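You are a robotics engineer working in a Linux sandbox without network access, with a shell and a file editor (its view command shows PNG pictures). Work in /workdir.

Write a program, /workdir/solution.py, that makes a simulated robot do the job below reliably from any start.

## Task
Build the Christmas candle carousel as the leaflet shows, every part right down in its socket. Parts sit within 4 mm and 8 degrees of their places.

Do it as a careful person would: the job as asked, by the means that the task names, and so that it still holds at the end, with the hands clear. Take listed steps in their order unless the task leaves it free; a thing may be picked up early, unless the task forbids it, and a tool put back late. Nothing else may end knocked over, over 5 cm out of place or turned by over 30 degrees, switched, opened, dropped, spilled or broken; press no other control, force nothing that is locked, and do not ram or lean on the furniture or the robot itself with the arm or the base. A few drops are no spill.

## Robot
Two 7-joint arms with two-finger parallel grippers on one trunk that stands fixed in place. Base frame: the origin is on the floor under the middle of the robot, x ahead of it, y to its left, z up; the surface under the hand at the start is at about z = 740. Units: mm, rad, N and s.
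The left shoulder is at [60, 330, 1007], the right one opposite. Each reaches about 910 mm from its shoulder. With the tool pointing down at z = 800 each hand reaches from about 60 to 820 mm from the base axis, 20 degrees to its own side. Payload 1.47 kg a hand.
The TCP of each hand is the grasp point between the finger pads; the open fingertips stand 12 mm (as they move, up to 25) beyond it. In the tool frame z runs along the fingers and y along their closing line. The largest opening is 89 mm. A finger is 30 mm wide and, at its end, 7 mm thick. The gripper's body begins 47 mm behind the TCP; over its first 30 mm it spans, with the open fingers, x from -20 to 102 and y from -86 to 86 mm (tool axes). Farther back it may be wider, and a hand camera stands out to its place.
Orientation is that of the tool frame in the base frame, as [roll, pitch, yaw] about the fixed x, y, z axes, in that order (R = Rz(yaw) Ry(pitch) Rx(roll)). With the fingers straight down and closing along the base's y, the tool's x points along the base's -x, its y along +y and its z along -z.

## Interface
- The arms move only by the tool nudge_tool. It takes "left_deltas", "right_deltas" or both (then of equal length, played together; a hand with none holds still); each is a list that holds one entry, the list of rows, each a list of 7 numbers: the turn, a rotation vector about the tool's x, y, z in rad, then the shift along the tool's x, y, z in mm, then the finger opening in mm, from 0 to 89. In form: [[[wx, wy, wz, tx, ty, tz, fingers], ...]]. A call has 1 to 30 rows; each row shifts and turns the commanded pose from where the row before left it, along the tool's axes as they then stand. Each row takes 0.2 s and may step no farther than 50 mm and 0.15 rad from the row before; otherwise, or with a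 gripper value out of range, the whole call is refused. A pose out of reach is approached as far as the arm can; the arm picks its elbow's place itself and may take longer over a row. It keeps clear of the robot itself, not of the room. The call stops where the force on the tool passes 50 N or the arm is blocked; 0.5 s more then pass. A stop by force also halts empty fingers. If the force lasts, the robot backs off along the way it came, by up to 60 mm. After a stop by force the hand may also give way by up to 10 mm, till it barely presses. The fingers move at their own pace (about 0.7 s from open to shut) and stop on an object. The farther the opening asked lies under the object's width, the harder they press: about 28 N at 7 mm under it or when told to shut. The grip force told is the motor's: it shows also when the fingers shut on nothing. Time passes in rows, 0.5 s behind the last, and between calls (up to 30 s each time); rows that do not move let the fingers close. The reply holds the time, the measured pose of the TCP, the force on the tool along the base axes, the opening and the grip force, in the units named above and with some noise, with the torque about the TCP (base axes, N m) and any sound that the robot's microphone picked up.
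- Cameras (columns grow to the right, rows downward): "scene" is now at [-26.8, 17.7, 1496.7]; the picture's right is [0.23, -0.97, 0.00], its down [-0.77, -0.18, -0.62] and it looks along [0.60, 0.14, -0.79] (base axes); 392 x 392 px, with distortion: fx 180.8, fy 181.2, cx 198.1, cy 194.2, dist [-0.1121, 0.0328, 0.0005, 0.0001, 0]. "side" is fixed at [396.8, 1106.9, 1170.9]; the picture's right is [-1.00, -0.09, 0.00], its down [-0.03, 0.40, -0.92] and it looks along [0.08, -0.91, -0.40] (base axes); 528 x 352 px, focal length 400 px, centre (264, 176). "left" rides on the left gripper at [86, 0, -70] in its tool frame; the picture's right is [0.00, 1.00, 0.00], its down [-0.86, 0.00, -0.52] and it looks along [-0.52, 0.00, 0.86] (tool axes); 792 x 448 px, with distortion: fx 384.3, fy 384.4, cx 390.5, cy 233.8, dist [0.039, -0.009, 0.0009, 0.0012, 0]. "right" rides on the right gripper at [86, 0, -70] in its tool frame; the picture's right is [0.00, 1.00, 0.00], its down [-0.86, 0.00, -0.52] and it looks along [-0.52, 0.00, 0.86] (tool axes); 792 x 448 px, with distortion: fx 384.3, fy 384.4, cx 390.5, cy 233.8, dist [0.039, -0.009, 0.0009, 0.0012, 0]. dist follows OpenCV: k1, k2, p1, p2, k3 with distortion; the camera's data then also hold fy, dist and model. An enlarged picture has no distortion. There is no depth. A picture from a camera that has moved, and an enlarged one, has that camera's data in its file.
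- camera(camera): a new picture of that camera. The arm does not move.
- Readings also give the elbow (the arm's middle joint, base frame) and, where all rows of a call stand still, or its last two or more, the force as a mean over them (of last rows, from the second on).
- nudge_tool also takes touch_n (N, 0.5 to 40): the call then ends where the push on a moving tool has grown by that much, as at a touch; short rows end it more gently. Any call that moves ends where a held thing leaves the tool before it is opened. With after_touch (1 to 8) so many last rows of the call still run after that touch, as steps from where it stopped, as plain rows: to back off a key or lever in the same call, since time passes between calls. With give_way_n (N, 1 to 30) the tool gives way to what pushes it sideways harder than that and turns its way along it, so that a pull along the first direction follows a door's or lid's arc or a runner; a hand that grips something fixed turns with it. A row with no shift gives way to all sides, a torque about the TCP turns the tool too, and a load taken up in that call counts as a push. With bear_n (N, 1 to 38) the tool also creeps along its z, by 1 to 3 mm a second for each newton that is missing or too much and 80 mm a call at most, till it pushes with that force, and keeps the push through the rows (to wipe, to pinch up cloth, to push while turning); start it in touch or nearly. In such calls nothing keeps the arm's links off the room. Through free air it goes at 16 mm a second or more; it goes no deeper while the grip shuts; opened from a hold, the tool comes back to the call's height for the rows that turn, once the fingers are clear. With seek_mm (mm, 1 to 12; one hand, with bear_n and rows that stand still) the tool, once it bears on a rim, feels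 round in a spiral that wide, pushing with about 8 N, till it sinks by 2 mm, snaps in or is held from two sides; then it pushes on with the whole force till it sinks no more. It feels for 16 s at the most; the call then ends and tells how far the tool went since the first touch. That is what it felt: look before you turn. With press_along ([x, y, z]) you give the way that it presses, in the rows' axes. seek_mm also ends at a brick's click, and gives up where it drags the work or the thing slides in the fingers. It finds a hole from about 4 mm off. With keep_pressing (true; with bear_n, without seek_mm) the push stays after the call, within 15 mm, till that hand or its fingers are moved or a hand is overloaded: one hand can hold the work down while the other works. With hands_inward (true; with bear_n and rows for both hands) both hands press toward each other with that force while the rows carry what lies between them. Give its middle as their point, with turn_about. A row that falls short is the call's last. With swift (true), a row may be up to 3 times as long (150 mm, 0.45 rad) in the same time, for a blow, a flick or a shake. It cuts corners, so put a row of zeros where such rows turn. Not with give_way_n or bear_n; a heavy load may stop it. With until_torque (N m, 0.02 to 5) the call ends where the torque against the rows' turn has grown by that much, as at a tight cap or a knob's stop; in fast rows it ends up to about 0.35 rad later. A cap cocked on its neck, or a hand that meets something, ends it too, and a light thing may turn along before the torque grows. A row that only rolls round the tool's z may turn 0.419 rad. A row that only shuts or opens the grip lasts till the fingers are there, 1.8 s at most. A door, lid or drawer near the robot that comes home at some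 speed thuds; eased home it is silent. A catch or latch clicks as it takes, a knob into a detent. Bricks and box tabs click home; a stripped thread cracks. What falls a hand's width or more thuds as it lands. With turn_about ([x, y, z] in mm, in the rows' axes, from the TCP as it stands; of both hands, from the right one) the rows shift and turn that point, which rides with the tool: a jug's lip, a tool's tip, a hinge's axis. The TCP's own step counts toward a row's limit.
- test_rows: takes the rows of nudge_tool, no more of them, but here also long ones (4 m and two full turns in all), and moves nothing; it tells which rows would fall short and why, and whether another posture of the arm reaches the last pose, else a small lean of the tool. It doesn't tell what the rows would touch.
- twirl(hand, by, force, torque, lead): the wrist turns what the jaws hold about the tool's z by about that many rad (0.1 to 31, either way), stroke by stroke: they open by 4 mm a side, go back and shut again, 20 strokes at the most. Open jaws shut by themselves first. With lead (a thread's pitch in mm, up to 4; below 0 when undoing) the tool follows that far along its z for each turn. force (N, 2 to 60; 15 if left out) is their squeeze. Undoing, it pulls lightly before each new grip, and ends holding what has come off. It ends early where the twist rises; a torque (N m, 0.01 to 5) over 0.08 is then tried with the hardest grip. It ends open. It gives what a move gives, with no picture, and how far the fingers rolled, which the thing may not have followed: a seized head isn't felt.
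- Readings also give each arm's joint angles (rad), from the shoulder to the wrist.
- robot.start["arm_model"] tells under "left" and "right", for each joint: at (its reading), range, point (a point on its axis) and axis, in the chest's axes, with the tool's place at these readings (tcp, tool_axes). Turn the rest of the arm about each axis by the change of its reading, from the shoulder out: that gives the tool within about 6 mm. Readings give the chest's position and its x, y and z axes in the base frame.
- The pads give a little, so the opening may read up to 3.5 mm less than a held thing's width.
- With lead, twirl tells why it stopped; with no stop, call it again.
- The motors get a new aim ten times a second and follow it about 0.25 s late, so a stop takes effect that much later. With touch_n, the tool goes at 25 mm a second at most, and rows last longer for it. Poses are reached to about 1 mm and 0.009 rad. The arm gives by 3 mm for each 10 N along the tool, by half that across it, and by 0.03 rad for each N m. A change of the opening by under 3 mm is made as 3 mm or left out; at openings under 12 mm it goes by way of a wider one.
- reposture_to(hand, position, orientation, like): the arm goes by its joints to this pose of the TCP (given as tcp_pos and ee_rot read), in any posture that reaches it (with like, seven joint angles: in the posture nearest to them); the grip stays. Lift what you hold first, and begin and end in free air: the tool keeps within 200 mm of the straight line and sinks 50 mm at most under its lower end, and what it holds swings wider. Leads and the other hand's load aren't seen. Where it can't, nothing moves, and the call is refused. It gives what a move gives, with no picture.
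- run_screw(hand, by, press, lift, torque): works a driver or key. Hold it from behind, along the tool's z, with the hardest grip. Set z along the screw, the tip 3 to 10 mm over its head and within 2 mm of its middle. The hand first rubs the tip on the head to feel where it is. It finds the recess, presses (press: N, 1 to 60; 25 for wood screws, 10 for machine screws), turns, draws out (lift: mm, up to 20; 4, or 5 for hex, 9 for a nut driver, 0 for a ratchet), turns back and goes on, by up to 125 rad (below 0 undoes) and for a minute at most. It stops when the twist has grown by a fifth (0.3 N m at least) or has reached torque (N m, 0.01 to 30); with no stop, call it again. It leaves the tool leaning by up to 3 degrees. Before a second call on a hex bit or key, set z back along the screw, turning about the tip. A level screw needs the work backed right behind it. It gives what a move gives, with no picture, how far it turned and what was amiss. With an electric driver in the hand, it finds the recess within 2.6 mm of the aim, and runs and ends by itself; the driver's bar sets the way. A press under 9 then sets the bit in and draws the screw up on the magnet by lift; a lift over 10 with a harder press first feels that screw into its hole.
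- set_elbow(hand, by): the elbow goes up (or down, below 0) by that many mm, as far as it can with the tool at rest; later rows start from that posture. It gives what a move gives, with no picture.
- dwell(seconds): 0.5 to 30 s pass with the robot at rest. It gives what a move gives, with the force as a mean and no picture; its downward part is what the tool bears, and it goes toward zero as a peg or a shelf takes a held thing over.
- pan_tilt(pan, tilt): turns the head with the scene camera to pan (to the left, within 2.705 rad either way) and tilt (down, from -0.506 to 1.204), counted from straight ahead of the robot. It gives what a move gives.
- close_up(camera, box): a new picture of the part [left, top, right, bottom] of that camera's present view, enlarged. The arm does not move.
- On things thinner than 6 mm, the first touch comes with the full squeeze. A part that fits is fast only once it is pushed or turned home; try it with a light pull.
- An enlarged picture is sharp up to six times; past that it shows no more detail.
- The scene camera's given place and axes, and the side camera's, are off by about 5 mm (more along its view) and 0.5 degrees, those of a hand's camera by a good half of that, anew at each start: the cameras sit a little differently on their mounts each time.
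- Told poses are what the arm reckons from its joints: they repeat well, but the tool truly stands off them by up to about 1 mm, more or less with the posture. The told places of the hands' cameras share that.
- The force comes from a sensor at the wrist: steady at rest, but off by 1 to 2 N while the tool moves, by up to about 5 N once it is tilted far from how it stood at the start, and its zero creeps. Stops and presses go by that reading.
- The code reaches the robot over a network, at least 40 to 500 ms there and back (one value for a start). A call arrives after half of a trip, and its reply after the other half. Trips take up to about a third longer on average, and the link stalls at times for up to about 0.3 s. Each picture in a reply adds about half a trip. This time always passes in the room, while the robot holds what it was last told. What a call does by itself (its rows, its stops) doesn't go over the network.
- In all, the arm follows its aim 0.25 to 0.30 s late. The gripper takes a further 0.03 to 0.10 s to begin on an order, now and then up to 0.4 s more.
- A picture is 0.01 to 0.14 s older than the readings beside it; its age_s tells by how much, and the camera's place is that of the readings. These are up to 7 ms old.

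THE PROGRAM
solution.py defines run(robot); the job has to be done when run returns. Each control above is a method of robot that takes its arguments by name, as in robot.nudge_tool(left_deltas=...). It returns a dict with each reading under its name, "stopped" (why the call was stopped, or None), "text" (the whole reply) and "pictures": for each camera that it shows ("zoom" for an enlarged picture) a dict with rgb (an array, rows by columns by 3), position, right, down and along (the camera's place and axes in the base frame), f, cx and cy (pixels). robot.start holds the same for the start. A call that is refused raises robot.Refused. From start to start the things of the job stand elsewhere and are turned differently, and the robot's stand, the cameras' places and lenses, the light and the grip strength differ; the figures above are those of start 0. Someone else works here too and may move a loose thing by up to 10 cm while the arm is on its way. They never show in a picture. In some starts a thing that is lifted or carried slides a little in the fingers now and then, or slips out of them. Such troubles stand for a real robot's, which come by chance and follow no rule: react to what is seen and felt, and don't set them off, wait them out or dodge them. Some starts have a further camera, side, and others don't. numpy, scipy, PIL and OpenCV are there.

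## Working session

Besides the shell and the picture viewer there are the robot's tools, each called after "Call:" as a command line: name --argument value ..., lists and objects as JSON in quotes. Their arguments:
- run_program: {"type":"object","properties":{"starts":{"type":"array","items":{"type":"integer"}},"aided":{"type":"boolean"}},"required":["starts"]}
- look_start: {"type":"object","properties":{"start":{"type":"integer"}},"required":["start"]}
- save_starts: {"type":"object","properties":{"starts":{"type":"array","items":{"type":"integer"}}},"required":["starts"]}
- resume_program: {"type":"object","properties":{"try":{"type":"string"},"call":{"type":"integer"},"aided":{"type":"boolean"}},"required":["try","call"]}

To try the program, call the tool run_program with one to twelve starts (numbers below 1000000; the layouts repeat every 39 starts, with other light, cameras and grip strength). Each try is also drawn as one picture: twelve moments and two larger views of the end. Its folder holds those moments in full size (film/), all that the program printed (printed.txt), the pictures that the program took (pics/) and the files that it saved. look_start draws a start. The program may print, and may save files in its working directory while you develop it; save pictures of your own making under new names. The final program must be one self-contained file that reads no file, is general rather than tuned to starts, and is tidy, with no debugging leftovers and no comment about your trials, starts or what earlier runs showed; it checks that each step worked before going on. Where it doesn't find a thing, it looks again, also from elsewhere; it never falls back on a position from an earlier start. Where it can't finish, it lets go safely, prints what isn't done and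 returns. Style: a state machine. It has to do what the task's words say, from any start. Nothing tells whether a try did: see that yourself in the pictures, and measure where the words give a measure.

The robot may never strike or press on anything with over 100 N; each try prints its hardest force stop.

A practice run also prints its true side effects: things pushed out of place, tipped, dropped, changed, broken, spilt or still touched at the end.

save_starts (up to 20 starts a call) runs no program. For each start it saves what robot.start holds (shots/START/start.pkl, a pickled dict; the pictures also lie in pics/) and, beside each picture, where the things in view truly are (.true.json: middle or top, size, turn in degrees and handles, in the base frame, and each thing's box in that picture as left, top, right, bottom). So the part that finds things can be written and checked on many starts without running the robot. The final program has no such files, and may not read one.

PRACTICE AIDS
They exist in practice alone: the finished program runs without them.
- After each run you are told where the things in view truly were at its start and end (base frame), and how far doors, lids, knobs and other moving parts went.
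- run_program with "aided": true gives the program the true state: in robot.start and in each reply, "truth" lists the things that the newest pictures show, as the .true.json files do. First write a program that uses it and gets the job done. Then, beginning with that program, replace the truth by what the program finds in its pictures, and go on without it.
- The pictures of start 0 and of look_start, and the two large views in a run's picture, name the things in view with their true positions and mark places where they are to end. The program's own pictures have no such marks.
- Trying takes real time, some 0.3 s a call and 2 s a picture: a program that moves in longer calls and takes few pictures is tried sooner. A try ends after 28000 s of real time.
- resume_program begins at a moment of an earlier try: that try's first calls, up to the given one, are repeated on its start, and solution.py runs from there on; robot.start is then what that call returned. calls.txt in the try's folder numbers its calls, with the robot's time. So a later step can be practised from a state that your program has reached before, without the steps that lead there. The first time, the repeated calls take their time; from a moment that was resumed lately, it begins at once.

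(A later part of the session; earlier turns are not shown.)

```bash
cd /workdir && cat src/f_plan.py
```

```text
# ---------------------------------------------------------------- keeping clear

# The gripper's palm, body, plug, camera bracket and camera, on the side of positive y.
HAND_BOXES = [((-20, 20), (0, 52), (-75, -47)), ((-38, 38), (0, 54), (-150, -75)), ((-56, -30), (0, 18), (-123, -81)),
              ((38, 90), (0, 9), (-125, -88)), ((74, 114), (0, 24), (-102, -64))]
FAR = 30.0
TALLEST = 260.0


def hand_boxes(gap):
    return np.array(finger_boxes(gap)[:5] + HAND_BOXES, np.float32)


def hand_corners(gap):
    corners = np.array([corner for box in hand_boxes(gap) for corner in itertools.product(*box)])
    return np.vstack([corners, corners * [1, -1, 1]])


def within(points, low, high):
    return np.logical_and.reduce([(points[:, d] > low[d]) & (points[:, d] < high[d]) for d in range(3)])


def hand_distance(poses, gap, cloud):
    """How near the hand comes to a cloud of points at each pose, up to FAR."""
    boxes, corners = hand_boxes(gap), carried(poses, hand_corners(gap))
    low, high = boxes[..., 0], boxes[..., 1]
    cloud = cloud[within(cloud, corners.min((0, 1)) - FAR, corners.max((0, 1)) + FAR)]
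    out = np.full(len(poses), FAR)
    for k, pose in enumerate(poses):
        local = ((cloud - pose[:3, 3]) @ pose[:3, :3]).astype(np.float32)
        local[:, 1] = np.abs(local[:, 1])
        local = local[within(local, low.min(0) - FAR, high.max(0) + FAR)]
        if len(local):
            squares = sum(np.maximum(np.maximum(low[:, d, None] - local[:, d], local[:, d] - high[:, d, None]), 0) ** 2
                          for d in range(3))
            out[k] = min(FAR, np.sqrt(squares.min()))
    return out


def arm_spheres(kinematics, q):
    """Centres and radii of spheres that enclose the arm and its hand; the first two are at the shoulder."""
    R, p, points, axes = kinematics.forward(q)
    shoulder, elbow, wrist = points[:, 1], points[:, 3], points[:, 5]
    forearm = axes[:, 4] * np.sign(np.sum(axes[:, 4] * (wrist - elbow), 1))[:, None]
    spheres = [(shoulder, 100), (shoulder - 150 * Z, 80), ((shoulder + elbow) / 2, 95), (elbow, 100)]
    spheres += [(wrist - d * forearm, 58) for d in (0, 60, 120, 180, 240)]
    spheres += [(wrist + d * axes[:, 5], 50) for d in (-45, 45)]
    spheres += [(p - d * R[:, :, 2], 46) for d in (175, 225, 265)]
    spheres += [(p + R @ at, radius) for at, radius in (((0, 0, -90), 90), ((90, 0, -85), 40), ((0, 0, -10), 60))]
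    return np.stack([centre for centre, _ in spheres], 1), np.array([radius for _, radius in spheres])


class Obstacles:
    """What one arm has to keep clear of: the things on the table, the table, walls behind it and the other arm.

    The other arm is taken to be parked, unless its joints are given.
    """

    def __init__(self, scene, arm, *without, other_joints=None):
        self.arm = arm
        self.cloud = scene.cloud(*without)
        self.level = TABLE_Z if scene.things else TABLE_Z + TALLEST
        self.tree = cKDTree(self.cloud)
        across = np.array([-np.inf, np.inf]) if scene.table is None else scene.table[:, 1]
        self.walls = (across.min() - 100, across.max() + 100)
        other_joints = arm.other.parked if other_joints is None else other_joints
        centres, self.other_radii = arm_spheres(arm.other.kinematics, other_joints[None])
        self.other = centres[0]

    def room(self, q):
        """The room round the arm's links in each posture."""
        centres, radii = arm_spheres(self.arm.kinematics, q)
        apart = np.linalg.norm(centres[:, :, None] - self.other, axis=3) - radii[:, None] - self.other_radii
        own = np.linalg.norm(centres[:, 9:, None] - centres[:, None, :2], axis=3) - radii[9:, None] - radii[:2]
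        walls = np.minimum(centres[..., 1] - self.walls[0], self.walls[1] - centres[..., 1]) - radii
        links = centres[:, 2:-3]
        things = np.minimum(self.tree.query(links, distance_upper_bound=100 + FAR)[0], links[..., 2] - self.level)
        return np.minimum.reduce([apart.min((1, 2)) - 20, own.min((1, 2)), walls.min(1), (things - radii[2:-3]).min(1)])

    def hand(self, poses, gap):
        return hand_distance(poses, gap, self.cloud)

    def load(self, poses, points):
        """The room round points that ride with the tool."""
        world = carried(poses, points)
        return np.minimum(self.tree.query(world, distance_upper_bound=FAR)[0], world[..., 2] - TABLE_Z).min(1)


def height_over_table(poses, gap):
    return carried(poses, hand_corners(gap))[..., 2].min(1) - TABLE_Z


# ---------------------------------------------------------------- ways through the air

class Way:
    """Plans a way from one posture to another, as low and short as is safe, on straight lines of the joints."""

    def __init__(self, obstacles, start, goal, gap, load=None):
        self.obstacles, self.kinematics, self.gap, self.load = obstacles, obstacles.arm.kinematics, gap, load
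        self.ends = np.array([start, goal])
        self.probes = np.array([(0, 0, 25), (110, 0, -70)] + ([] if load is None else [load[load[:, 2].argmax()]]))
        self.end_room, self.end_trace = self.room(self.ends), self.trace(self.ends)
        self.margin = 22

    def trace(self, q):
        return carried(self.kinematics.poses(q), self.probes)

    def room(self, q):
        obstacles, poses = self.obstacles, self.kinematics.poses(q)
        amounts = [obstacles.room(q), obstacles.hand(poses, self.gap),
                   height_over_table(poses, self.gap) + TABLE_Z - obstacles.level]
        if self.load is not None:
            amounts.append(obstacles.load(poses, self.load))
        return np.minimum.reduce(amounts)

    def is_free(self, a, b):
        """Whether the way keeps its margin; near the ends it may be as tight as they are."""
        length = np.linalg.norm(np.diff(self.trace(np.linspace(a, b, 9)), axis=0), axis=2).sum(0).max()
        q = np.linspace(a, b, int(length / 12) + 3)
        for part in (q[2::5], q):
            away = np.linalg.norm(self.trace(part)[:, None] - self.end_trace, axis=3).max(2)
            needed = np.min(np.minimum(0.75 * self.end_room, self.end_room) - 0.5 + away * self.margin / 180, axis=1)
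            if np.any(self.room(part) < np.minimum(needed, self.margin)):
                return False
        return True

    def moved(self, q, shifts):
        """The postures that the arm freely gets to from this one by shifting the tool, each with its shift."""
        pose = self.kinematics.poses(q[None])[0]
        found, reached = self.kinematics.solve([shifted(pose, by) for by in shifts], np.tile(q, (len(shifts), 1)))
        return [(found[k], shifts[k]) for k in np.nonzero(reached)[0] if self.is_free(q, found[k])]

    def exits(self, q):
        pose = self.kinematics.poses(q[None])[0]
        inward = unit((self.kinematics.shoulder - pose[:3, 3]) * [1, 1, 0])
        shifts = [up * Z + side for up in (0, 45, 90, 140, 200, 270, 340) if pose[2, 3] + up < 1200 or up == 0
                  for side in (0 * Z, -70 * pose[:3, 2], 60 * inward, 150 * inward)]
        return [(q, 0 * Z)] + self.moved(q, shifts[1:])

    def over(self):
        """A way up from the start, across, and down to the goal."""
        start, goal = self.ends
        if self.is_free(start, goal):
            return [goal]
        pairs = sorted(itertools.product(self.exits(start), self.exits(goal)),
                       key=lambda pair: np.hypot(norm(pair[0][1]), norm(pair[1][1])))
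        return next(([a, b, goal] for (a, _), (b, _) in pairs[:200] if self.is_free(a, b)), None)

    def around(self):
        """A way that is felt out from both ends in random steps, for a hand that is hemmed in."""
        random = np.random.default_rng(0)
        trees = [[[q]] for q in self.ends]
        for k in range(160):
            tree = trees[k % 2]
            path = tree[random.integers(len(tree))]
            tree += [path + [q] for q, _ in self.moved(path[-1], random.normal((0, 0, 40), 55, (2, 3)))]
            out, back = (max(paths[-4:], key=lambda path: self.trace(path[-1][None])[0, 0, 2]) for paths in trees)
            if self.is_free(out[-1], back[-1]):
                return out[1:] + back[::-1]
        return None

    def plan(self):
        """The postures to go through, or None."""
        if self.end_room[1] < 0:
            return None
        way = self.over()
        self.margin = 10
        return way or self.over() or self.around()


# ---------------------------------------------------------------- grips

class Grip:
    """Where the tool stands in a part's axes, how wide the part is there, and how poor a hold that is.

    then is the grip that comes of this one when the fingers shut: a part that is pinched askew rolls.
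    """

    def __init__(self, pose, width, opening, cost, then=None):
        self.pose, self.width, self.opening, self.cost, self.then = pose, width, opening, cost, then or self


# For each kind: the points to pinch, the camera's azimuths there, the widest that the pads may meet,
# and how much wider the fingers open.
PINCHES = {
    BASE: ([(0, 0, 34)], [0], 16.5, 14),
    TURNTABLE: ([(0, 0, z) for z in (167, 130, 90)], [0], 5, 16),
    TREE: ([(0, 0, z) for z in (15, 22, 28)], [0], 27.5, 10),
    POST: ([(0, 0, z) for z in (113, 67)], [0], 16.5, 12),
    CROSS: ([(*(33 * heading(PI / 4))[:2], 6)], [PI / 4, -3 * PI / 4], 16.5, 12),
    CANDLE: ([(0, 0, z) for z in (56, 45)], [0], 14.5, 11),
    HUB: ([(0, 0, 10)], [0], 56.5, 14),
    VANE: ([(x, 0, 6) for x in (11, 6)], [PI, 0], 8.2, 8)}
LIFT = 45.0
LEANS = (-75, -60, -45, -30, -20, -10, 0, 10, 20, 30, 45, 60, 75, 90)


@functools.lru_cache(maxsize=None)
def grips_of(kind):
    """The sound grips on a kind of part, best first."""
    pinches, azimuths, widest, extra = PINCHES[kind]
    points = kind.mesh.surface(2 if kind is BASE else 1)[0]
    coarse = kind.mesh.surface(3)[0]
    found = []
    for pinch, azimuth, lean, depth in itertools.product(pinches, azimuths, LEANS, (17, 12, 8, 5, 3, 1.5, 0, -2, -4)):
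        R = tool_axes(azimuth, np.radians(lean))
        tip = fingertip(widest) - 1.6
        pose = frame(pinch - R[:, 2] * (tip - depth), R)
        x, y, z = apply(inv(pose), points).T
        inset = np.minimum.reduce([14.3 - np.abs(x), tip - z, z - tip + 35])
        between = (inset > 0) & (np.abs(y) < widest / 2 + extra / 2)
        width = 2 * np.abs(y[between]).max(initial=0)
        touch = between & (np.abs(y) > width / 2 - 0.3)
        nearby = (inset > -2) & (np.abs(y) < widest / 2 + extra / 2)
        if (0.8 * widest < width < widest and inset[touch].max() > 2.5 and 2 * np.abs(y[nearby]).max() < width + 0.4
                and hand_distance(pose[None], width + extra, coarse)[0] > 3.4):
            cost = 4 / inset[touch].max() + 8 / (np.hypot(np.ptp(x[touch]), np.ptp(z[touch])) + 3)
            cost += (lean / 40) ** 2 + 0.3 * pinches.index(pinch) + (kind is VANE) * 1.5 * azimuths.index(azimuth)
            found.append(Grip(pose, width, width + extra, cost))
    kept = []
    for grip in best_first(found):
        if all(np.abs((grip.pose - other.pose) * [20, 20, 20, 1]).max() > 1.4 for other in kept):
            kept.append(grip)
    return kept


def best_first(options):
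    return sorted(options, key=lambda option: option.cost)


def cheapest(options):
    return next(iter(best_first(option for option in options if option and option.cost < np.inf)), None)


def fitting_grips(kind):
    """The grips for fitting a part in; those are poor in which it hides its tip or its seat from the camera."""
    def blind(grip):
        camera = apply(grip.pose, (86, 0, -70))[0]
        return kind is VANE and camera > -48 or kind is TREE and camera < 20

    return best_first(Grip(grip.pose, grip.width, grip.opening, grip.cost + 6 * blind(grip)) for grip in grips_of(kind))


def askew(grip, roll, pin_up):
    """A grip on a vane's neck that is taken up with the fingers rolled about the neck."""
    square_on = turned(grip.pose, X * PI * pin_up, NECK)
    pose = turned(square_on, X * np.radians(roll), NECK)
    neck = VANE.mesh.surface(1)[0]
    _, y, z = apply(inv(pose), neck[neck[:, 0] < 29]).T
    width = 2 * np.abs(y[z < fingertip(grip.width) + 1]).max()
    cost = grip.cost + 0.5 + (roll / 35) ** 4
    return Grip(pose, width, width + 8, cost, Grip(square_on, grip.width, width + 8, cost))


def carrying_grips(thing):
    """The grips that do for a short carry from one place on the table to another."""
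    grips = grips_of(thing.kind)
    if thing.kind is not VANE:
        return grips
    rolled = [askew(grip, roll, thing.pin_up) for grip in grips for roll in (-15, 15, 30, 42)]
    return best_first(rolled if thing.pin_up else grips + rolled)


def flipping_grips():
    """The grips on a vane that lies pin up in which the fingers point well toward its blade."""
    return best_first(askew(grip, roll, True) for grip in grips_of(VANE) for roll in (15, 28)
                      if grip.pose[0, 0] < 0 and 0.45 < grip.pose[0, 2] < 0.75)


def equivalents(kind, pose):
    """The poses that a hand cannot tell from this one."""
    if kind is VANE:
        return [pose]
    if kind is CROSS:
        return [pose @ flat(0, 0, 0, k * PI / 2) for k in range(4)]
    if pose[2, 2] < 0.99:
        pose = pose @ flat(0, 0, 0, bearing_of(pose[2, :3]))
    flips = [np.eye(4), frame((0, 0, 134), rot(Y * PI))] if kind is POST and abs(pose[2, 2]) < 0.9 else [np.eye(4)]
    return [pose @ flip @ flat(0, 0, 0, k * PI / 12) for flip in flips for k in range(24)]


def upward(tool):
    """The direction in the plane between the fingers that is nearest to straight up."""
    across = tool[..., :3, 1]
    return unit(Z - across * across[..., 2:])


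class Stance:
    """A tool pose at a part, and the pose and posture from which the hand comes down to it.

    index tells which of the part's poses it is for.
    """

    def __init__(self, index, part, tool, hover, posture, cost):
        self.index, self.part, self.tool, self.hover, self.posture, self.cost = index, part, tool, hover, posture, cost


def stances(obstacles, parts, grip, rise, penalties=0.0, margin=2.5, best_only=True):
    """The ways to have this grip on a part in these poses, coming from rise mm above, best first."""
    arm = obstacles.arm
    kinematics = arm.kinematics
    tools = np.array(parts) @ grip.pose
    low = np.minimum(height_over_table(tools, grip.width), height_over_table(tools, grip.opening))
    wrist = np.linalg.norm(tools[:, :3, 3] - 247 * tools[:, :3, 2] - kinematics.shoulder, axis=1)
    k = np.nonzero((low > margin / 2) & (wrist < 740 - 2 * margin) & (tools[:, 2, 2] < -0.15))[0]
    if len(k):
        k = k[obstacles.hand(tools[k], grip.opening) > margin]
    if len(k) == 0:
        return []
    hovers = tools[k].copy()
    hovers[:, :3, 3] += rise * upward(hovers)
    q, reached = kinematics.solve(tools[k])
    above, reached_above = kinematics.solve(hovers, q, rounds=10)
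    mishaps = sum(np.abs((tools - pose) * [60, 60, 60, 1]).max((1, 2)) < 20 for pose in arm.mishaps)
    cost = np.maximum(kinematics.strain(q), kinematics.strain(above))
    cost += (1.5 / np.maximum(low, 1) + 3 * mishaps + penalties)[k]
    found = []
    for j in sorted(np.nonzero(reached & reached_above)[0], key=lambda j: cost[j]):
        if best_only and found and cost[j] + 0.2 > found[0].cost:
            break
        line = np.linspace(tools[k[j]], hovers[j], int(rise / 12) + 2)
        room = min(obstacles.hand(line, grip.opening).min(), obstacles.room(np.array([q[j], above[j]])).min())
        if room > margin:
            found.append(Stance(k[j], parts[k[j]], tools[k[j]], hovers[j], above[j], cost[j] + 8 / room - 8 / FAR))
            found.sort(key=lambda stance: stance.cost)
    return found


class Transfer:
    def __init__(self, thing, arm, grip, pick, place):
        self.thing, self.arm, self.grip, self.pick, self.place = thing, arm, grip, pick, place
        self.cost = grip.cost + pick.cost + place.cost


def plan_transfer(scene, arms, thing, grips, goals, rise, penalties=0.0):
    """The best way for one hand to take a thing and put it in one of the goal poses, or None."""
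    best = None
    sources = equivalents(thing.kind, thing.pose)
    obstacles = {arm: Obstacles(scene, arm, thing) for arm in arms}
    for grip, arm in itertools.product(grips, arms):
        if best and best.cost < 1.5 * grip.cost + 0.5 * (best.cost - best.grip.cost) - 0.5 * best.grip.cost:
            break
        for pick in stances(obstacles[arm], sources, grip, LIFT)[:1]:
            for place in stances(obstacles[arm], goals, grip.then, rise, penalties)[:1]:
                best = cheapest([best, Transfer(thing, arm, grip, pick, place)])
    return best


def free_spots(scene, thing, radius):
    """A grid of places on the table, and the room round a circle of this radius at each."""
    low, high = scene.table.min(0), scene.table.max(0)
    grid = np.array(list(itertools.product(np.arange(low[0], high[0], 12), np.arange(low[1], high[1], 12))))
    room = cKDTree(scene.cloud(thing)[:, :2]).query(grid)[0]
    return grid, np.minimum(room, [scene.on_table(spot) + 15 for spot in grid]) - radius


def distances(arms, spots):
    return [np.linalg.norm(spots - arm.kinematics.shoulder[:2], axis=1) for arm in arms]


def table_poses(scene, arms, thing, rest):
    """Free poses just over the table for a thing that rests so, twelve turns at each place."""
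    middle = apply(rest, thing.kind.mesh.middle) * [1, 1, 0]
    grid, room = free_spots(scene, thing, np.linalg.norm((apply(rest, thing.kind.mesh.V) - middle)[:, :2], axis=1).max())
    far = distances(arms, grid)
    merit = np.minimum(room, 45) - 0.25 * sum(np.maximum(0, d - 560) + np.maximum(0, 420 - d) for d in far)
    merit[room < 8] = -np.inf
    spots = []
    while len(spots) < 6 and merit.max() > -np.inf:
        spots.append(grid[merit.argmax()])
        merit[np.linalg.norm(grid - spots[-1], axis=1) < 90] = -np.inf
    return [flat(*spot, TABLE_Z, k * PI / 6) @ frame(-middle) @ rest for spot in spots for k in range(12)]


def relay_rests(thing):
    """The ways in which a thing may be set down for a fresh grip: as it came, or else lying as it does now."""
    rests = [rest for rest, _ in thing.kind.rests]
    if thing.kind is VANE:
        return rests[-1:] if thing.pin_up else rests[:1]
    return rests if thing.kind in (TREE, CANDLE) and thing.pose[2, 2] < 0.9 else rests[:1]


def plan_relay(scene, arms, thing, rest, grips, goals, rise):
    """Poses in which to set a thing down so that a hand can go on to the goals, and the cost of going on."""
    kind = thing.kind
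    poses = table_poses(scene, arms, thing, rest)
    costs = np.full(len(poses), np.inf)
    for arm in arms if poses else ():
        obstacles, useful = Obstacles(scene, arm, thing), 0
        for grip in grips:
            for place in stances(obstacles, goals, grip.then, rise)[:1]:
                picks = stances(obstacles, poses, grip, LIFT, best_only=False)
                useful += bool(picks)
                for pick in picks:
                    costs[pick.index] = min(costs[pick.index], grip.cost + pick.cost + place.cost)
            if useful == 3:
                break
    if kind.period == 0 and rest[2, 2] > 0.999 or kind in (HUB, TURNTABLE):
        costs = np.repeat(costs.reshape(-1, 12).min(1), 12)
    if thing.pin_up:
        poses = [pose @ inv(rest) @ kind.resting(rot(X * PI)) for pose in poses]
    return [shifted(pose, 2 * Z) for pose, cost in zip(poses, costs) if cost < np.inf], costs[costs < np.inf]


def on_blade_poses(scene, arms, thing):
    """Poses in which a vane stands on its blade's tip, leaning over a free place where it can lie pin down."""
    standing = shifted(VANE.resting(rot(Y * np.radians(70))), (85, 0, 3))
    return [flat(*pose[:2, 3], TABLE_Z, bearing_of(pose[:3, 0])) @ standing
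            for pose in table_poses(scene, arms, thing, VANE.rests[0][0])]


def swing_down(stance):
    """The tool's track that lays a standing vane down, dragging its tip a little, and the vane's last pose."""
    pinch = NECK + 9 * X
    start, ahead = apply(stance.part, pinch), unit(stance.part[:3, 0] * [1, 1, 0])
    across, length = np.cross(Z, ahead), 90.0
    first, last = np.arccos(-stance.part[2, 0]), np.radians(78)
    track = []
    for share in np.linspace(0, 1, 9):
        angle = first + share * (last - first)
        back = length * (np.sin(angle) - np.sin(first)) + 25 * np.sqrt(share)
        down = length * (np.cos(first) - np.cos(angle)) + 3
        track.append(shifted(turned(stance.tool, across * share * np.radians(55), start), -back * ahead - down * Z))
    lying = turned(stance.part, -across * (last - first), start)
    return np.array(track), shifted(lying, apply(track[-1] @ inv(stance.tool), start) - start)


def track_cost(obstacles, track, posture, gap, margin):
    """How awkward it is for the hand to follow a track from this posture; infinite if it cannot."""
    kinematics, postures = obstacles.arm.kinematics, [posture]
    for pose in track:
        (posture,), (reached,) = kinematics.solve([pose], postures[-1:], rounds=10)
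        if not reached or np.abs(posture - postures[-1]).max() > 0.5:
            return np.inf
        postures.append(posture)
    room = min(obstacles.hand(track, gap).min(), obstacles.room(np.array(postures)).min())
    return kinematics.strain(np.array(postures)).max() + 30 / room if room > margin else np.inf


def plan_flip(scene, arms, arm, grip):
    """The best stance from which to swing the held vane down, or None."""
    obstacles = Obstacles(scene, arm, arm.held)
    options = stances(obstacles, on_blade_poses(scene, arms, arm.held), grip, LIFT, best_only=False)
    for stance in options:
        stance.cost += track_cost(obstacles, swing_down(stance)[0], stance.posture, grip.opening, 10)
    return cheapest(options)


def slide_shifts(scene, arms, thing):
    """The free ways over the table for a lying part, those first that end in the open and within easy reach."""
    points, others = thing.points(3), cKDTree(scene.cloud(thing))

    def room(by):
        clear = others.query(points + by, distance_upper_bound=40)[0].min()
        return min(40, clear, scene.on_table(thing.middle + by) - thing.kind.mesh.radius)

    def merit(by):
        far = np.min(distances(arms, (thing.middle + by)[None, :2]))
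        return room(by) - 0.3 * max(0, far - 680) - 0.05 * norm(by)

    shifts = [length * heading(k * PI / 8) for length in (50, 100, 150) for k in range(16)]
    least = min(room(0 * Z) - 1, 8)
    free = [by for by in shifts if all(room(d * unit(by)) > least for d in np.arange(8, norm(by), 12))]
    return sorted(free, key=merit, reverse=True)


def plan_slide(scene, arms, thing):
    """The best way to press on a lying part with the shut fingers and draw it to a better place, or None."""
    points = thing.points(1)
    middle = apply(thing.pose, NECK + 66 * X) if thing.kind is VANE else thing.middle
    aside = np.linalg.norm((points - middle)[:, :2], axis=1)
    spot = points[np.argmax(np.where(aside < 15, points[:, 2] - 0.4 * aside, 0))]
    starts = []
    for arm in arms:
        obstacles = Obstacles(scene, arm, thing)
        for k, lean in itertools.product(range(12), np.arange(7) * 0.2):
            R = tool_axes(k * PI / 6, lean)
            grip = Grip(inv(thing.pose) @ frame(spot - R @ (-14 * (lean > 0), 0, fingertip(0)), R), 0, 0, 9 * lean)
            starts += [(obstacles, grip, start) for start in stances(obstacles, [thing.pose], grip, LIFT)]
    starts.sort(key=lambda entry: entry[1].cost + entry[2].cost)
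    for by in slide_shifts(scene, arms, thing)[:8]:
        plans = []
        for obstacles, grip, start in starts[:16]:
            track = np.linspace(start.tool, shifted(start.tool, by), 12)
            end = Stance(0, shifted(start.part, by), track[-1], None, None,
                         track_cost(obstacles, track, start.posture, 0, 2.5))
            plans.append(Transfer(thing, obstacles.arm, grip, start, end))
        if cheapest(plans):
            return cheapest(plans)
    return None


def better_base_poses(scene, arms):
    """Poses of the base that both hands would reach clearly better than where it stands, or none."""
    base = scene.one(BASE)
    grid, room = free_spots(scene, base, 100)
    spots = np.vstack([base.pose[:2, 3], grid[room > 12]])
    left, right = distances(arms, spots)
    cost = np.maximum(0, np.minimum(left, right) - 580) / 10 + np.maximum(0, left - 590) / 25
    cost += np.clip((right - 600) / 30, 0, 2.5) + np.maximum(0, 450 - np.minimum(left, right)) / 20
    cost[1:] += 1.5 + 25 / room[room > 12] + np.linalg.norm(spots[1:] - spots[0], axis=1) / 50
    best = cost.argmin()
    if best == 0:
        return []
    nearer = arms[int(right[best] < left[best])].kinematics.shoulder
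    return [flat(*spots[best], TABLE_Z, bearing_of(spots[best] - nearer[:2]) + PI / 4 + k * PI / 2) for k in range(4)]
```

```bash
cd /workdir && cat src/e_find.py
```

```text
# ---------------------------------------------------------------- finding things on the table

TABLE_Z = 740.0
ON_TABLE = (0.01, 0.01, 1.0, 20.0, 20.0, 1.0)
ANYHOW = (0.1, 0.1, 0.2, 8.0, 8.0, 3.0)
UNSEEN = 255


class Chart:
    """The views laid over one another as seen from above, at any height over the table."""

    CELL = 2.5
    CORNER = np.array([100.0, -800.0])
    SHAPE = (720, 440)

    def __init__(self, views, known=(), table=None):
        self.views = views
        self.pictures = [view.materials.copy() for view in views]
        self.levels = {}
        self.off_table = np.zeros(self.SHAPE, bool)
        if table is not None:
            corners = np.round((table - self.CORNER) / self.CELL).astype(np.int32)
            self.off_table = cv2.polylines(cv2.fillConvexPoly(np.ones(self.SHAPE), corners, 0), [corners], True, 0, 16) > 0
        for view, picture in zip(views, self.pictures):
            picture[view.cover(view.screens).any(0)] = UNSEEN
        self.leave_out(known)

    def leave_out(self, bodies):
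        """Blanks these bodies, but not what lies on them in other colours."""
        for view, picture in zip(self.views, self.pictures):
            picture[np.take_along_axis(view.cover(bodies), view.materials[None], 0)[0]] = UNSEEN
        self.levels.clear()

    def place(self, cells):
        return self.CORNER + self.CELL * np.asarray(cells, float)

    def warp(self, view, picture, height):
        to_world = np.array([[self.CELL, 0, self.CORNER[0]], [0, self.CELL, self.CORNER[1]],
                             [0, 0, TABLE_Z + height], [0, 0, 1]])
        K = np.array([[view.f, 0, view.centre[0]], [0, view.f, view.centre[1]], [0, 0, 1]])
        H = K @ inv(view.T)[:3] @ to_world
        flat_view = cv2.warpPerspective(picture, H, self.SHAPE[::-1], flags=cv2.INTER_NEAREST | cv2.WARP_INVERSE_MAP,
                                        borderValue=UNSEEN)
        rows, columns = np.ogrid[:self.SHAPE[0], :self.SHAPE[1]]
        flat_view[H[2, 0] * columns + H[2, 1] * rows + H[2, 2] < 20] = UNSEEN
        return flat_view

    def level(self, height):
        """For each material, the share of the views that show it in each cell."""
        if height not in self.levels:
            stack = np.array([self.warp(v, p, height) for v, p in zip(self.views, self.pictures)])
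            stack[:, self.off_table] = UNSEEN
            seen = np.maximum(np.sum(stack != UNSEEN, 0), 1)
            self.levels[height] = [(np.sum(stack == m, 0) / seen).astype(np.float32) for m in range(DARK)]
        return self.levels[height]

    def table(self):
        """The table top's outline."""
        green = cv2.morphologyEx((self.level(0)[TABLE] > 0.6).astype(np.uint8), cv2.MORPH_OPEN, np.ones((7, 7)))
        outlines, _ = cv2.findContours(green, cv2.RETR_EXTERNAL, cv2.CHAIN_APPROX_SIMPLE)
        largest = max(map(cv2.contourArea, outlines))
        corners = np.vstack([o[:, 0] for o in outlines if cv2.contourArea(o) > 0.03 * largest])
        return cv2.convexHull(self.place(corners).astype(np.float32))[:, 0]

    def matches(self, mesh, rest, height, period, count):
        """The best places (score, pose) for a mesh that rests so, judged at this height."""
        points, face = mesh.surface(1.5)
        points, material = apply(rest, points), mesh.material[face]
        order = np.argsort(points[:, 2])
        order = order[points[order, 2] < height + 25]
        points, material = points[order], material[order]
        middle = (points.max(0) + points.min(0)) / 2 * [1, 1, 0]
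        extent = np.linalg.norm((points - middle)[:, :2], axis=1).max()
        half = int(extent / self.CELL) + 5
        shares = self.level(height)
        best, best_yaw = np.full(self.SHAPE, -1, np.float32), np.zeros(self.SHAPE, np.float32)
        for yaw in np.linspace(0, period, int(period * extent / 9) + 1, endpoint=False):
            cells = np.round(((points - middle) @ rot(Z * yaw).T)[:, :2] / self.CELL).astype(int) + half
            plan = np.zeros((2 * half + 1,) * 2, np.uint8)
            plan[cells[:, 1], cells[:, 0]] = material
            rim = (cv2.dilate(plan, np.ones((7, 7))) > 0) & (cv2.dilate(plan, np.ones((3, 3))) == 0)
            areas = np.bincount(plan.ravel(), minlength=DARK)[:DARK] * (np.arange(DARK) != TABLE)
            weights = np.sqrt(areas) / np.sqrt(areas).sum()
            score = 0
            for m in np.nonzero(areas > 0.03 * areas.sum())[0]:
                kernel = (plan == m) * weights[m] / areas[m] - (m == areas.argmax()) * 0.7 * rim / rim.sum()
                score = score + cv2.filter2D(shares[m], -1, kernel.astype(np.float32))
            best_yaw[score > best] = yaw
            best = np.maximum(best, score)
        found = []
        for _ in range(count):
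            row, column = np.unravel_index(best.argmax(), self.SHAPE)
            pose = flat(*self.place((column, row)), TABLE_Z, best_yaw[row, column]) @ frame(-middle) @ rest
            found.append((float(best[row, column]), pose))
            cv2.circle(best, (int(column), int(row)), 7, -1, -1)
        return found

    def agreement(self, poses, points, material):
        """For each pose, how well the points show in their own colours; each material counts about alike."""
        weight = np.bincount(material)[material] ** -0.7
        world, score = carried(poses, points), np.zeros(len(poses))
        for view, picture in zip(self.views, self.pictures):
            if view.inside(view.project(world.mean((0, 1)))):
                u, v = np.moveaxis(np.clip(np.round(view.project(world)).astype(int), 0, view.size - 1), -1, 0)
                score += ((picture[v, u] == material) + 0.4 * (picture[v, u] == UNSEEN)) @ weight
        return score

    def best_lean(self, pose):
        """A leaning turntable turned and shifted to where its disc and its shaft show."""
        points, face = TURNTABLE.mesh.surface(6)
        material, disc = TURNTABLE.mesh.material[face], apply(pose, (0, 0, 27))
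        poses = np.array([shifted(turned(pose, Z * yaw, disc), (x, y, 0)) for yaw in np.arange(0, 2 * PI, 0.07)
                          for x in range(-6, 7, 3) for y in range(-6, 7, 3)])
        return poses[self.agreement(poses, points[material != RED], material[material != RED]).argmax()]

    def best_tumble(self, kind, pose):
        """A part that may lie on something or lean on it, rolled, tilted and raised to where it shows."""
        random, mesh = np.random.default_rng(0), kind.mesh
        points, face = mesh.surface(5)
        roll = 4 * X * (kind is VANE)
        poses = np.array([pose @ turned(np.eye(4), roll * random.normal(), NECK) for _ in range(30)])
        for scale in 0.8 ** np.arange(12):
            turns = Rotation.from_rotvec(random.normal(0, 0.25 * scale, (16 * len(poses), 3))).as_matrix()
            poses = np.repeat(poses, 16, 0)
            middles = carried(poses, mesh.middle[None])[:, 0] + random.normal(0, 8 * scale, (len(poses), 3))
            poses[:, :3, :3] = turns @ poses[:, :3, :3]
            poses[:, :3, 3] = middles - poses[:, :3, :3] @ mesh.middle
            poses[:, 2, 3] += np.maximum(0, TABLE_Z - carried(poses, points)[..., 2].min(1))
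            poses = poses[np.argsort(-self.agreement(poses, points, mesh.material[face]))[:30]]
        return poses[0]


def likeness(mesh, pose, views, others=()):
    """The share of the mesh's visible surface that shows in its own colours, and how much of it is seen."""
    points, face = mesh.surface(3 if mesh.radius < 100 else 6)
    points, normals, material = apply(pose, points), mesh.normal[face] @ pose[:3, :3].T, mesh.material[face]
    agree, total = 0, 0
    for view in views:
        seen = apply(inv(view.T), points)
        facing = np.sum(normals * unit(view.T[:3, 3] - points), 1) > 0.4
        k = np.nonzero(facing & (material != DARK) & (seen[:, 2] > 20) & view.inside(view.pixels(seen)))[0]
        k = k[~view.hidden(seen[k], [(mesh, pose), *others, *view.screens])]
        u, v = np.round(view.pixels(seen[k])).astype(int).T
        agree, total = agree + np.sum(view.materials[v, u] == material[k]), total + len(k)
    return agree / max(total, 1), total / len(points)


def sighting(view, mesh, pose, others, reach):
    """The mesh's edges in a view whose camera may still be off, or None if it does not show well."""
    start = slide_to_edges(view, mesh, pose, (0, 0, 0, 20, 20, 1), reach, others)
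    fit = fit_pose(mesh, start, [view], (0.02, 0.02, 0.05, reach, reach, 4), 0.4 * reach, others)
    return fit.matches[0] if fit.share > 0.65 and fit.points > 50 else None


def finger_sighting(view):
    bare = copy.copy(view)
    bare.screens = [block_behind_fingers(view)]
    match = sighting(bare, finger_mesh(view.gap, pieces=3), view.tool, [], 5)
    return match and (view, *match[1:])


def block_behind_fingers(view):
    tip = fingertip(view.gap)
    return Mesh(block((-16, 16), (-70, 70), (tip - 45, tip - 28), DARK)), view.tool


def adjust_cameras(bodies, views):
    """Corrects the cameras' mounts so that all views agree on the fingers and on the bodies (mesh, pose).

    Each view may itself be off a little, as the told poses are. Returns the bodies' poses.
    """
    spread = []

    def unknown(turn, shift):
        spread.append(np.r_[np.broadcast_to(turn, 3), np.broadcast_to(shift, 3)])
        return len(spread) - 1

    starts = [frame((*pose[:2, 3], TABLE_Z), rot(swing(pose[:3, 2], Z)) @ pose[:3, :3]) for _, pose in bodies]
    of_body = [unknown((0.003, 0.003, 1), (30, 30, 0.3)) for _ in bodies]
    of_camera = {view.camera: unknown(0.006, 2.5) for view in views}
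    of_fingers = {view.camera: unknown(0.004, 0.25) for view in views}
    sightings = []
    for view in views:
        c, j = of_camera[view.camera], unknown(0.001, 0.5)
        sightings.append((finger_sighting(view), view.tool, of_fingers[view.camera], unknown(1e-4, 0.1), c))
        for k, (mesh, pose) in enumerate(bodies):
            sightings.append((sighting(view, mesh, pose, bodies[:k] + bodies[k + 1:], 10), starts[k], of_body[k], j, c))
    spread = np.array(spread)
    x = np.zeros_like(spread)

    def motion(k):
        return frame(x[k, 3:], rot(x[k, :3]))

    for scale in (20, 10, 5, 2, 1, 0.7, 0.7, 0.7):
        information, pull = np.diag(1 / spread.ravel() ** 2), -(x / spread ** 2).ravel()
        for match, start, k, j, c in sightings:
            if match:
                view, points, normal, target, clear, _ = match
                T = inv(view.told @ motion(j) @ motion(c)) @ start @ motion(k)
                seen = apply(T, points)
                miss, slope = edge_misses(view, seen, normal, target)
                of_eye = -np.c_[np.cross(seen, slope), slope]
                J = np.c_[np.cross(points, slope @ T[:3, :3]), slope @ T[:3, :3], of_eye, of_eye]
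                weight = clear / (1 + (miss / scale) ** 2) ** 2 / 2
                columns = (6 * np.array([[k], [j], [c]]) + np.arange(6)).ravel()
                information[np.ix_(columns, columns)] += J.T @ (J * weight[:, None])
                pull[columns] += J.T @ (miss * weight)
        x += np.linalg.solve(information, pull).reshape(-1, 6)
    for camera, c in of_camera.items():
        camera.correction = motion(c)
    return [start @ motion(k) for start, k in zip(starts, of_body)]


def edge_strength(view, mesh, pose, others):
    _, _, points, directions = contour(view, mesh, pose, others, count=200)
    if len(points) == 0:
        return 0.0
    uv, normal = edge_normals(view, pose, points, directions)
    step = max(1.0, 0.8 * view.scale_at(pose[:3, 3]))
    change = view.sample(uv + step * normal, round(step)) - view.sample(uv - step * normal, round(step))
    return np.minimum(np.linalg.norm(change, axis=1), 0.15).mean()


def best_spin(kind, pose, views, others):
    """The pose turned about its own axis to where its rings or holes meet the pictures' edges."""
    poses = [pose @ flat(0, 0, 0, a) for a in np.arange(-kind.period / 2, kind.period / 2, 0.085)]
    return max(poses, key=lambda T: sum(edge_strength(view, kind.mesh, T, others) for view in views))


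def vane_rests(pose):
    """A vane in each of its rests with its blade where this pose has it; they look much alike."""
    blade = NECK + 65 * X
    place = flat(*apply(pose, blade)[:2], TABLE_Z, bearing_of(pose[:3, 0]))
    return [place @ shifted(rest, -apply(rest, blade) * [1, 1, 0]) for rest, _ in VANE.rests]


def best_views(mesh, pose, views, others):
    amounts = [likeness(mesh, pose, [view], others)[1] for view in views]
    return [views[k] for k in np.argsort(amounts)[::-1][:3] if amounts[k] > max(0.4 * max(amounts), 0.02)]


def locate(kind, pose, views, others, spread, reach, pivot=None):
    """Fits a thing near this pose in the views that show it best. Returns the fit and its likeness."""
    best = best_views(kind.mesh, pose, views, others)
    if not best:
        return Fit(pose), 0.0
    guesses, fits = [(pose, spread, 0)], []
    if kind is VANE and apply(pose, kind.mesh.V)[:, 2].min() < TABLE_Z + 6:
        guesses = [(rest, (0.015, 0.015, 0.2, 8, 8, 0.5), 0.1) for rest in vane_rests(pose)]
        if all(angle_between(rest[:3, 2], pose[:3, 2]) > 0.15 for rest in vane_rests(pose)):
            guesses.append((pose, ANYHOW, 0))
    for pose, spread, favour in guesses:
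        start = slide_to_edges(best[0], kind.mesh, pose, spread, reach, others)
        if kind in (HUB, TURNTABLE):
            starts = [start]
            if kind is TURNTABLE:
                starts += [turned(T, tilt * heading(k * PI / 3), apply(T, 12 * Z))
                           for T, tilt in ((pose, 0.07), (start, 0.04)) for k in range(6)]
            rough = [fit_pose(kind.mesh, T, best, spread, 4, others, pivot, pose) for T in starts]
            start = pose = best_spin(kind, max(rough, key=lambda fit: fit.share).pose, best, others)
        fits += [(fit_pose(kind.mesh, T, best, spread, width, others, pivot, pose), favour)
                 for T, width in ((pose, 2.5), (start, 0.6 * reach + 1))]
    fit, _ = max(fits, key=lambda entry: entry[0].share + entry[1])
    return fit, likeness(kind.mesh, fit.pose, best, others)[0]


def nearest_fit(kind, seat, pose):
    """The seat turned about its axis as near to the pose as the part's shape allows."""
    yaw = bearing_of((inv(seat) @ pose)[:3, 0])
    return seat @ flat(0, 0, 0, yaw - wrap(yaw, kind.period) if kind in (CROSS, VANE) else yaw)


def misfit(kind, seat, pose):
    """How far a part is from sitting in a seat, in mm and rad."""
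    error = inv(nearest_fit(kind, seat, pose)) @ pose
    return norm(error[:3, 3]), norm(rotvec(error[:3, :3]))


class Thing:
    """A thing on the table; a part that is built in also knows its holder and which seat of it it has."""

    def __init__(self, kind, pose):
        self.kind, self.pose = kind, pose
        self.holder, self.seat = None, None

    def __str__(self):
        return f'{self.kind.name} at {self.middle.round().astype(int).tolist()}'

    @property
    def spread(self):
        """How far its pose may be off, by the way in which it stands."""
        if self.holder and self.kind not in (TURNTABLE, HUB):
            return (0.02, 0.02, 0.05, 2, 2, 3) if self.kind is CROSS else (0.04, 0.04, 0.05, 0.6, 0.6, 3)
        standing = self.pose[2, 2] > 0.998 and self.pose[2, 3] < TABLE_Z + 3 and self.kind is not TURNTABLE
        return (0.005, 0.005, 0.2, 8, 8, 0.8) if standing else (0.04, 0.04, 0.2, 8, 8, 1)

    @property
    def pivot(self):
        return 0 * Z if self.holder else self.kind.mesh.middle

    @property
    def pin_up(self):
        return self.kind is VANE and self.pose[2, 2] < -0.3

    @property
    def body(self):
        return self.kind.mesh, self.pose

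    @property
    def middle(self):
        return apply(self.pose, self.kind.mesh.middle)

    def points(self, spacing=4):
        return apply(self.pose, self.kind.mesh.surface(spacing)[0])


class Scene:
    """Everything that is known to stand on the table."""

    KINDS = (LEAFLET, BASE, TURNTABLE, CROSS, POST_RACK, VANE_RACK, POST, CANDLE, STAND, HUB, VANE, TREE)

    def __init__(self):
        self.things = []
        self.table = None

    def all(self, kind):
        return [thing for thing in self.things if thing.kind is kind]

    def one(self, kind):
        return next(iter(self.all(kind)), None)

    def missing(self):
        return [kind for kind in self.KINDS if len(self.all(kind)) < kind.count]

    def bodies(self, *without):
        return [thing.body for thing in self.things if thing not in without]

    def cloud(self, *without):
        return np.vstack([np.zeros((1, 3))] + [thing.points(12 if thing.kind is LEAFLET else 4)
                                               for thing in self.things if thing not in without])

    def riders(self, holder):
        return [rider for thing in self.things if thing.holder is holder for rider in (thing, *self.riders(thing))]

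    def move(self, thing, pose):
        """Gives a thing a new pose; what is built into it goes along."""
        motion = pose @ inv(thing.pose)
        for rider in self.riders(thing):
            rider.pose = motion @ rider.pose
        thing.pose = pose

    def loose(self, kind):
        return [thing for thing in self.all(kind) if thing.seat is None]

    def wanting(self):
        """How many parts of each kind are still to be built in, in the leaflet's order."""
        counts = {kind: kind.count - sum(thing.seat is not None for thing in self.all(kind)) for kind in SEATS}
        return {kind: count for kind, count in counts.items() if count}

    def free_seats(self, kind):
        """The poses of the seats for this kind that are still empty, by their numbers."""
        holder = self.one(SEATS[kind].holder) if kind in SEATS else None
        if not holder or not (holder.holder or holder.kind is BASE):
            return {}
        taken = [thing.seat for thing in self.all(kind)]
        return {k: holder.pose @ pose for k, pose in enumerate(SEATS[kind].poses) if k not in taken}

    def assign(self, thing, slack=1.0):
        """Notes the seat in which a part sits, if it does."""
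        thing.holder, thing.seat = None, None
        for k, seat in self.free_seats(thing.kind).items():
            distance, angle = misfit(thing.kind, seat, thing.pose)
            if distance < 3.2 * slack and angle < 0.11 * slack:
                thing.holder, thing.seat = self.one(SEATS[thing.kind].holder), k

    def built_over(self, thing):
        """Whether other parts keep this one from being taken out again."""
        return bool(self.riders(thing)) or thing.kind in (POST, TREE) and any(t.holder for t in self.all(CROSS))

    def on_table(self, point):
        """How far this point lies inside the table's outline."""
        return cv2.pointPolygonTest(self.table, (float(point[0]), float(point[1])), True)

    def is_new(self, kind, pose):
        middle = apply(pose, kind.mesh.middle)
        return self.on_table(middle) > -5 and all(norm(thing.middle - middle) > 12 for thing in self.things)

    def rack_of(self, thing):
        """The rack in which a part stands, if it does."""
        return next((rack for rack in self.things for kind, slot in rack.kind.slots
                     if kind is thing.kind and norm((rack.pose @ slot - thing.pose)[:3, 3]) < 10), None)

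    def half_in(self, thing):
        """The number of the seat in which a part stands without being right down, if it does."""
        for k, seat in self.free_seats(thing.kind).items():
            offset = (inv(seat) @ thing.pose)[:3, 3]
            if norm(offset[:2]) < 4 and offset[2] < 0.7 * SEATS[thing.kind].depth and seat[:3, 2] @ thing.pose[:3, 2] > 0.98:
                return k
        return None

    def relocate(self, thing, views, reach):
        """Fits a known thing anew. Once vanes cover the hub's holes, it is they that show how it is turned."""
        others, vanes = self.bodies(thing), self.riders(thing) if thing.kind is HUB else []
        if len(vanes) < 3:
            return locate(thing.kind, thing.pose, views, others, thing.spread, reach, thing.pivot)
        rotor = Mesh(*[(apply(inv(thing.pose) @ part.pose, vertices), faces, material)
                       for part in (thing, *vanes) for vertices, faces, material in part.kind.mesh.pieces])
        rest = self.bodies(thing, *vanes)
        views = best_views(rotor, thing.pose, views, rest)
        fits = [fit_pose(rotor, thing.pose @ flat(0, 0, 0, spin), views, thing.spread, 5, rest, thing.pivot)
                for spin in np.arange(-0.5, 0.51, 0.1)]
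        pose = max(fits, key=lambda fit: fit.share).pose
        others = rest + [(VANE.mesh, pose @ inv(thing.pose) @ vane.pose) for vane in vanes]
        fit = fit_pose(HUB.mesh, pose, views, (0.04, 0.04, 0.01, 8, 8, 1), 2, others, thing.pivot)
        return fit, likeness(HUB.mesh, fit.pose, views, others)[0]

    def review(self, views, *held):
        """Looks for each thing where it was, and forgets it if it is no longer there."""
        for thing in sorted(self.things, key=lambda thing: self.KINDS.index(thing.kind)):
            others, seated = self.bodies(thing), thing.holder is not None
            if thing not in self.things or thing in held or likeness(*thing.body, views, others)[1] < 0.1:
                continue
            fit, alike = self.relocate(thing, views, 5)
            (fit.share < 0.7 or alike < 0.7) and note('   review', thing, (fit.pose - thing.pose)[:3, 3].round(1), round(fit.share, 2), round(alike, 2))  # DBG
            if min(fit.share, alike) > (0.7 if thing.kind in SEATS else 0.55):
                before = thing.pose
                self.move(thing, fit.pose)
                if not self.built_over(thing):
                    self.assign(thing, 1.25 if seated else 1)
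                if seated and thing.holder and thing.kind not in (TURNTABLE, CROSS, HUB):
                    thing.pose = before
            elif not seated or fit.share + alike < 0.7:
                gone = [thing, *self.riders(thing)]
                self.things = [other for other in self.things if other not in gone]

    def candidates(self, kind, chart):
        """Lists of poses in which to look for a kind of thing, each with how far off and how likely they are."""
        slots = [rack.pose @ slot for rack in self.things for held, slot in rack.kind.slots if held is kind]
        yield [*self.free_seats(kind).values(), *slots], (0.03, 0.03, 0.03, 2, 2, 1), 3, 0.15
        for rest, height in kind.rests:
            wanted = kind.count - len(self.all(kind))
            if wanted:
                upright = rest[2, 2] > 0.999
                matches = chart.matches(kind.mesh, rest, height, kind.period if upright else 2 * PI, wanted + 2)
                poses = [pose for score, pose in matches if score > 0.3]
                if kind is TURNTABLE and not upright:
                    poses = [chart.best_lean(pose) for pose in poses[:2]]
                if kind is LEAFLET:
                    poses = [pose if pose[0, 0] > 0 else pose @ flat(193, 0, 0, PI) for pose in poses]
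                loose = kind is TURNTABLE or not upright
                yield poses, (0.06, 0.06, 0.3, 8, 8, 2) if loose else ON_TABLE, 25 if kind is LEAFLET else 8, 0
        for lift in (0, 20) if kind in SEATS and kind is not TURNTABLE else ():
            wanted, (rest, height) = kind.count - len(self.all(kind)), kind.rests[-1]
            if wanted:
                matches = chart.matches(kind.mesh, shifted(rest, lift * Z), height + lift, 2 * PI, wanted + 1)
                poses = [chart.best_tumble(kind, pose) for score, pose in matches if score > 0.2]
                yield poses + [pose @ turned(np.eye(4), PI * X, NECK) for pose in poses if kind is VANE], ANYHOW, 5, -0.1

    def search(self, views):
        """Adds the missing things that the views show; a poor fit is taken only if no better one turns up."""
        chart = Chart(views, self.bodies(), self.table)
        for kind in self.missing():
            found = []
            for poses, spread, reach, favour in self.candidates(kind, chart):
                for pose in poses:
                    if self.is_new(kind, pose) and likeness(kind.mesh, pose, views, self.bodies())[0] > 0.35:
                        fit, alike = locate(kind, pose, views, self.bodies(), spread, reach)
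                        DBG > 1 and note('   ', kind.name, fit.pose[:3, 3].round(1), round(fit.share, 2), round(alike, 2), fit.points)  # DBG
                        if fit.share > (0.5 if kind in SEATS else 0.4) and alike > 0.65 and fit.points > 15:
                            found.append((fit.share + alike + favour, fit.pose))
                self.adopt(kind, [entry for entry in found if entry[0] > 1.65], chart)
            self.adopt(kind, found, chart)
        for turntable in self.loose(TURNTABLE) if STAND in self.missing() else ():
            if turntable.pose[2, 2] > 0.99:  # its disc hides the stand in which it is stuck
                self.things.append(Thing(STAND, flat(*turntable.pose[:2, 3], TABLE_Z)))

    def adopt(self, kind, found, chart):
        for merit, pose in sorted(found, key=lambda entry: -entry[0]):
            if kind in self.missing() and self.is_new(kind, pose):
                self.things.append(Thing(kind, pose))
                merit < 1.6 and note('   weak', self.things[-1], round(merit, 2))  # DBG
                self.assign(self.things[-1])
                chart.leave_out([(kind.mesh, pose)])
```

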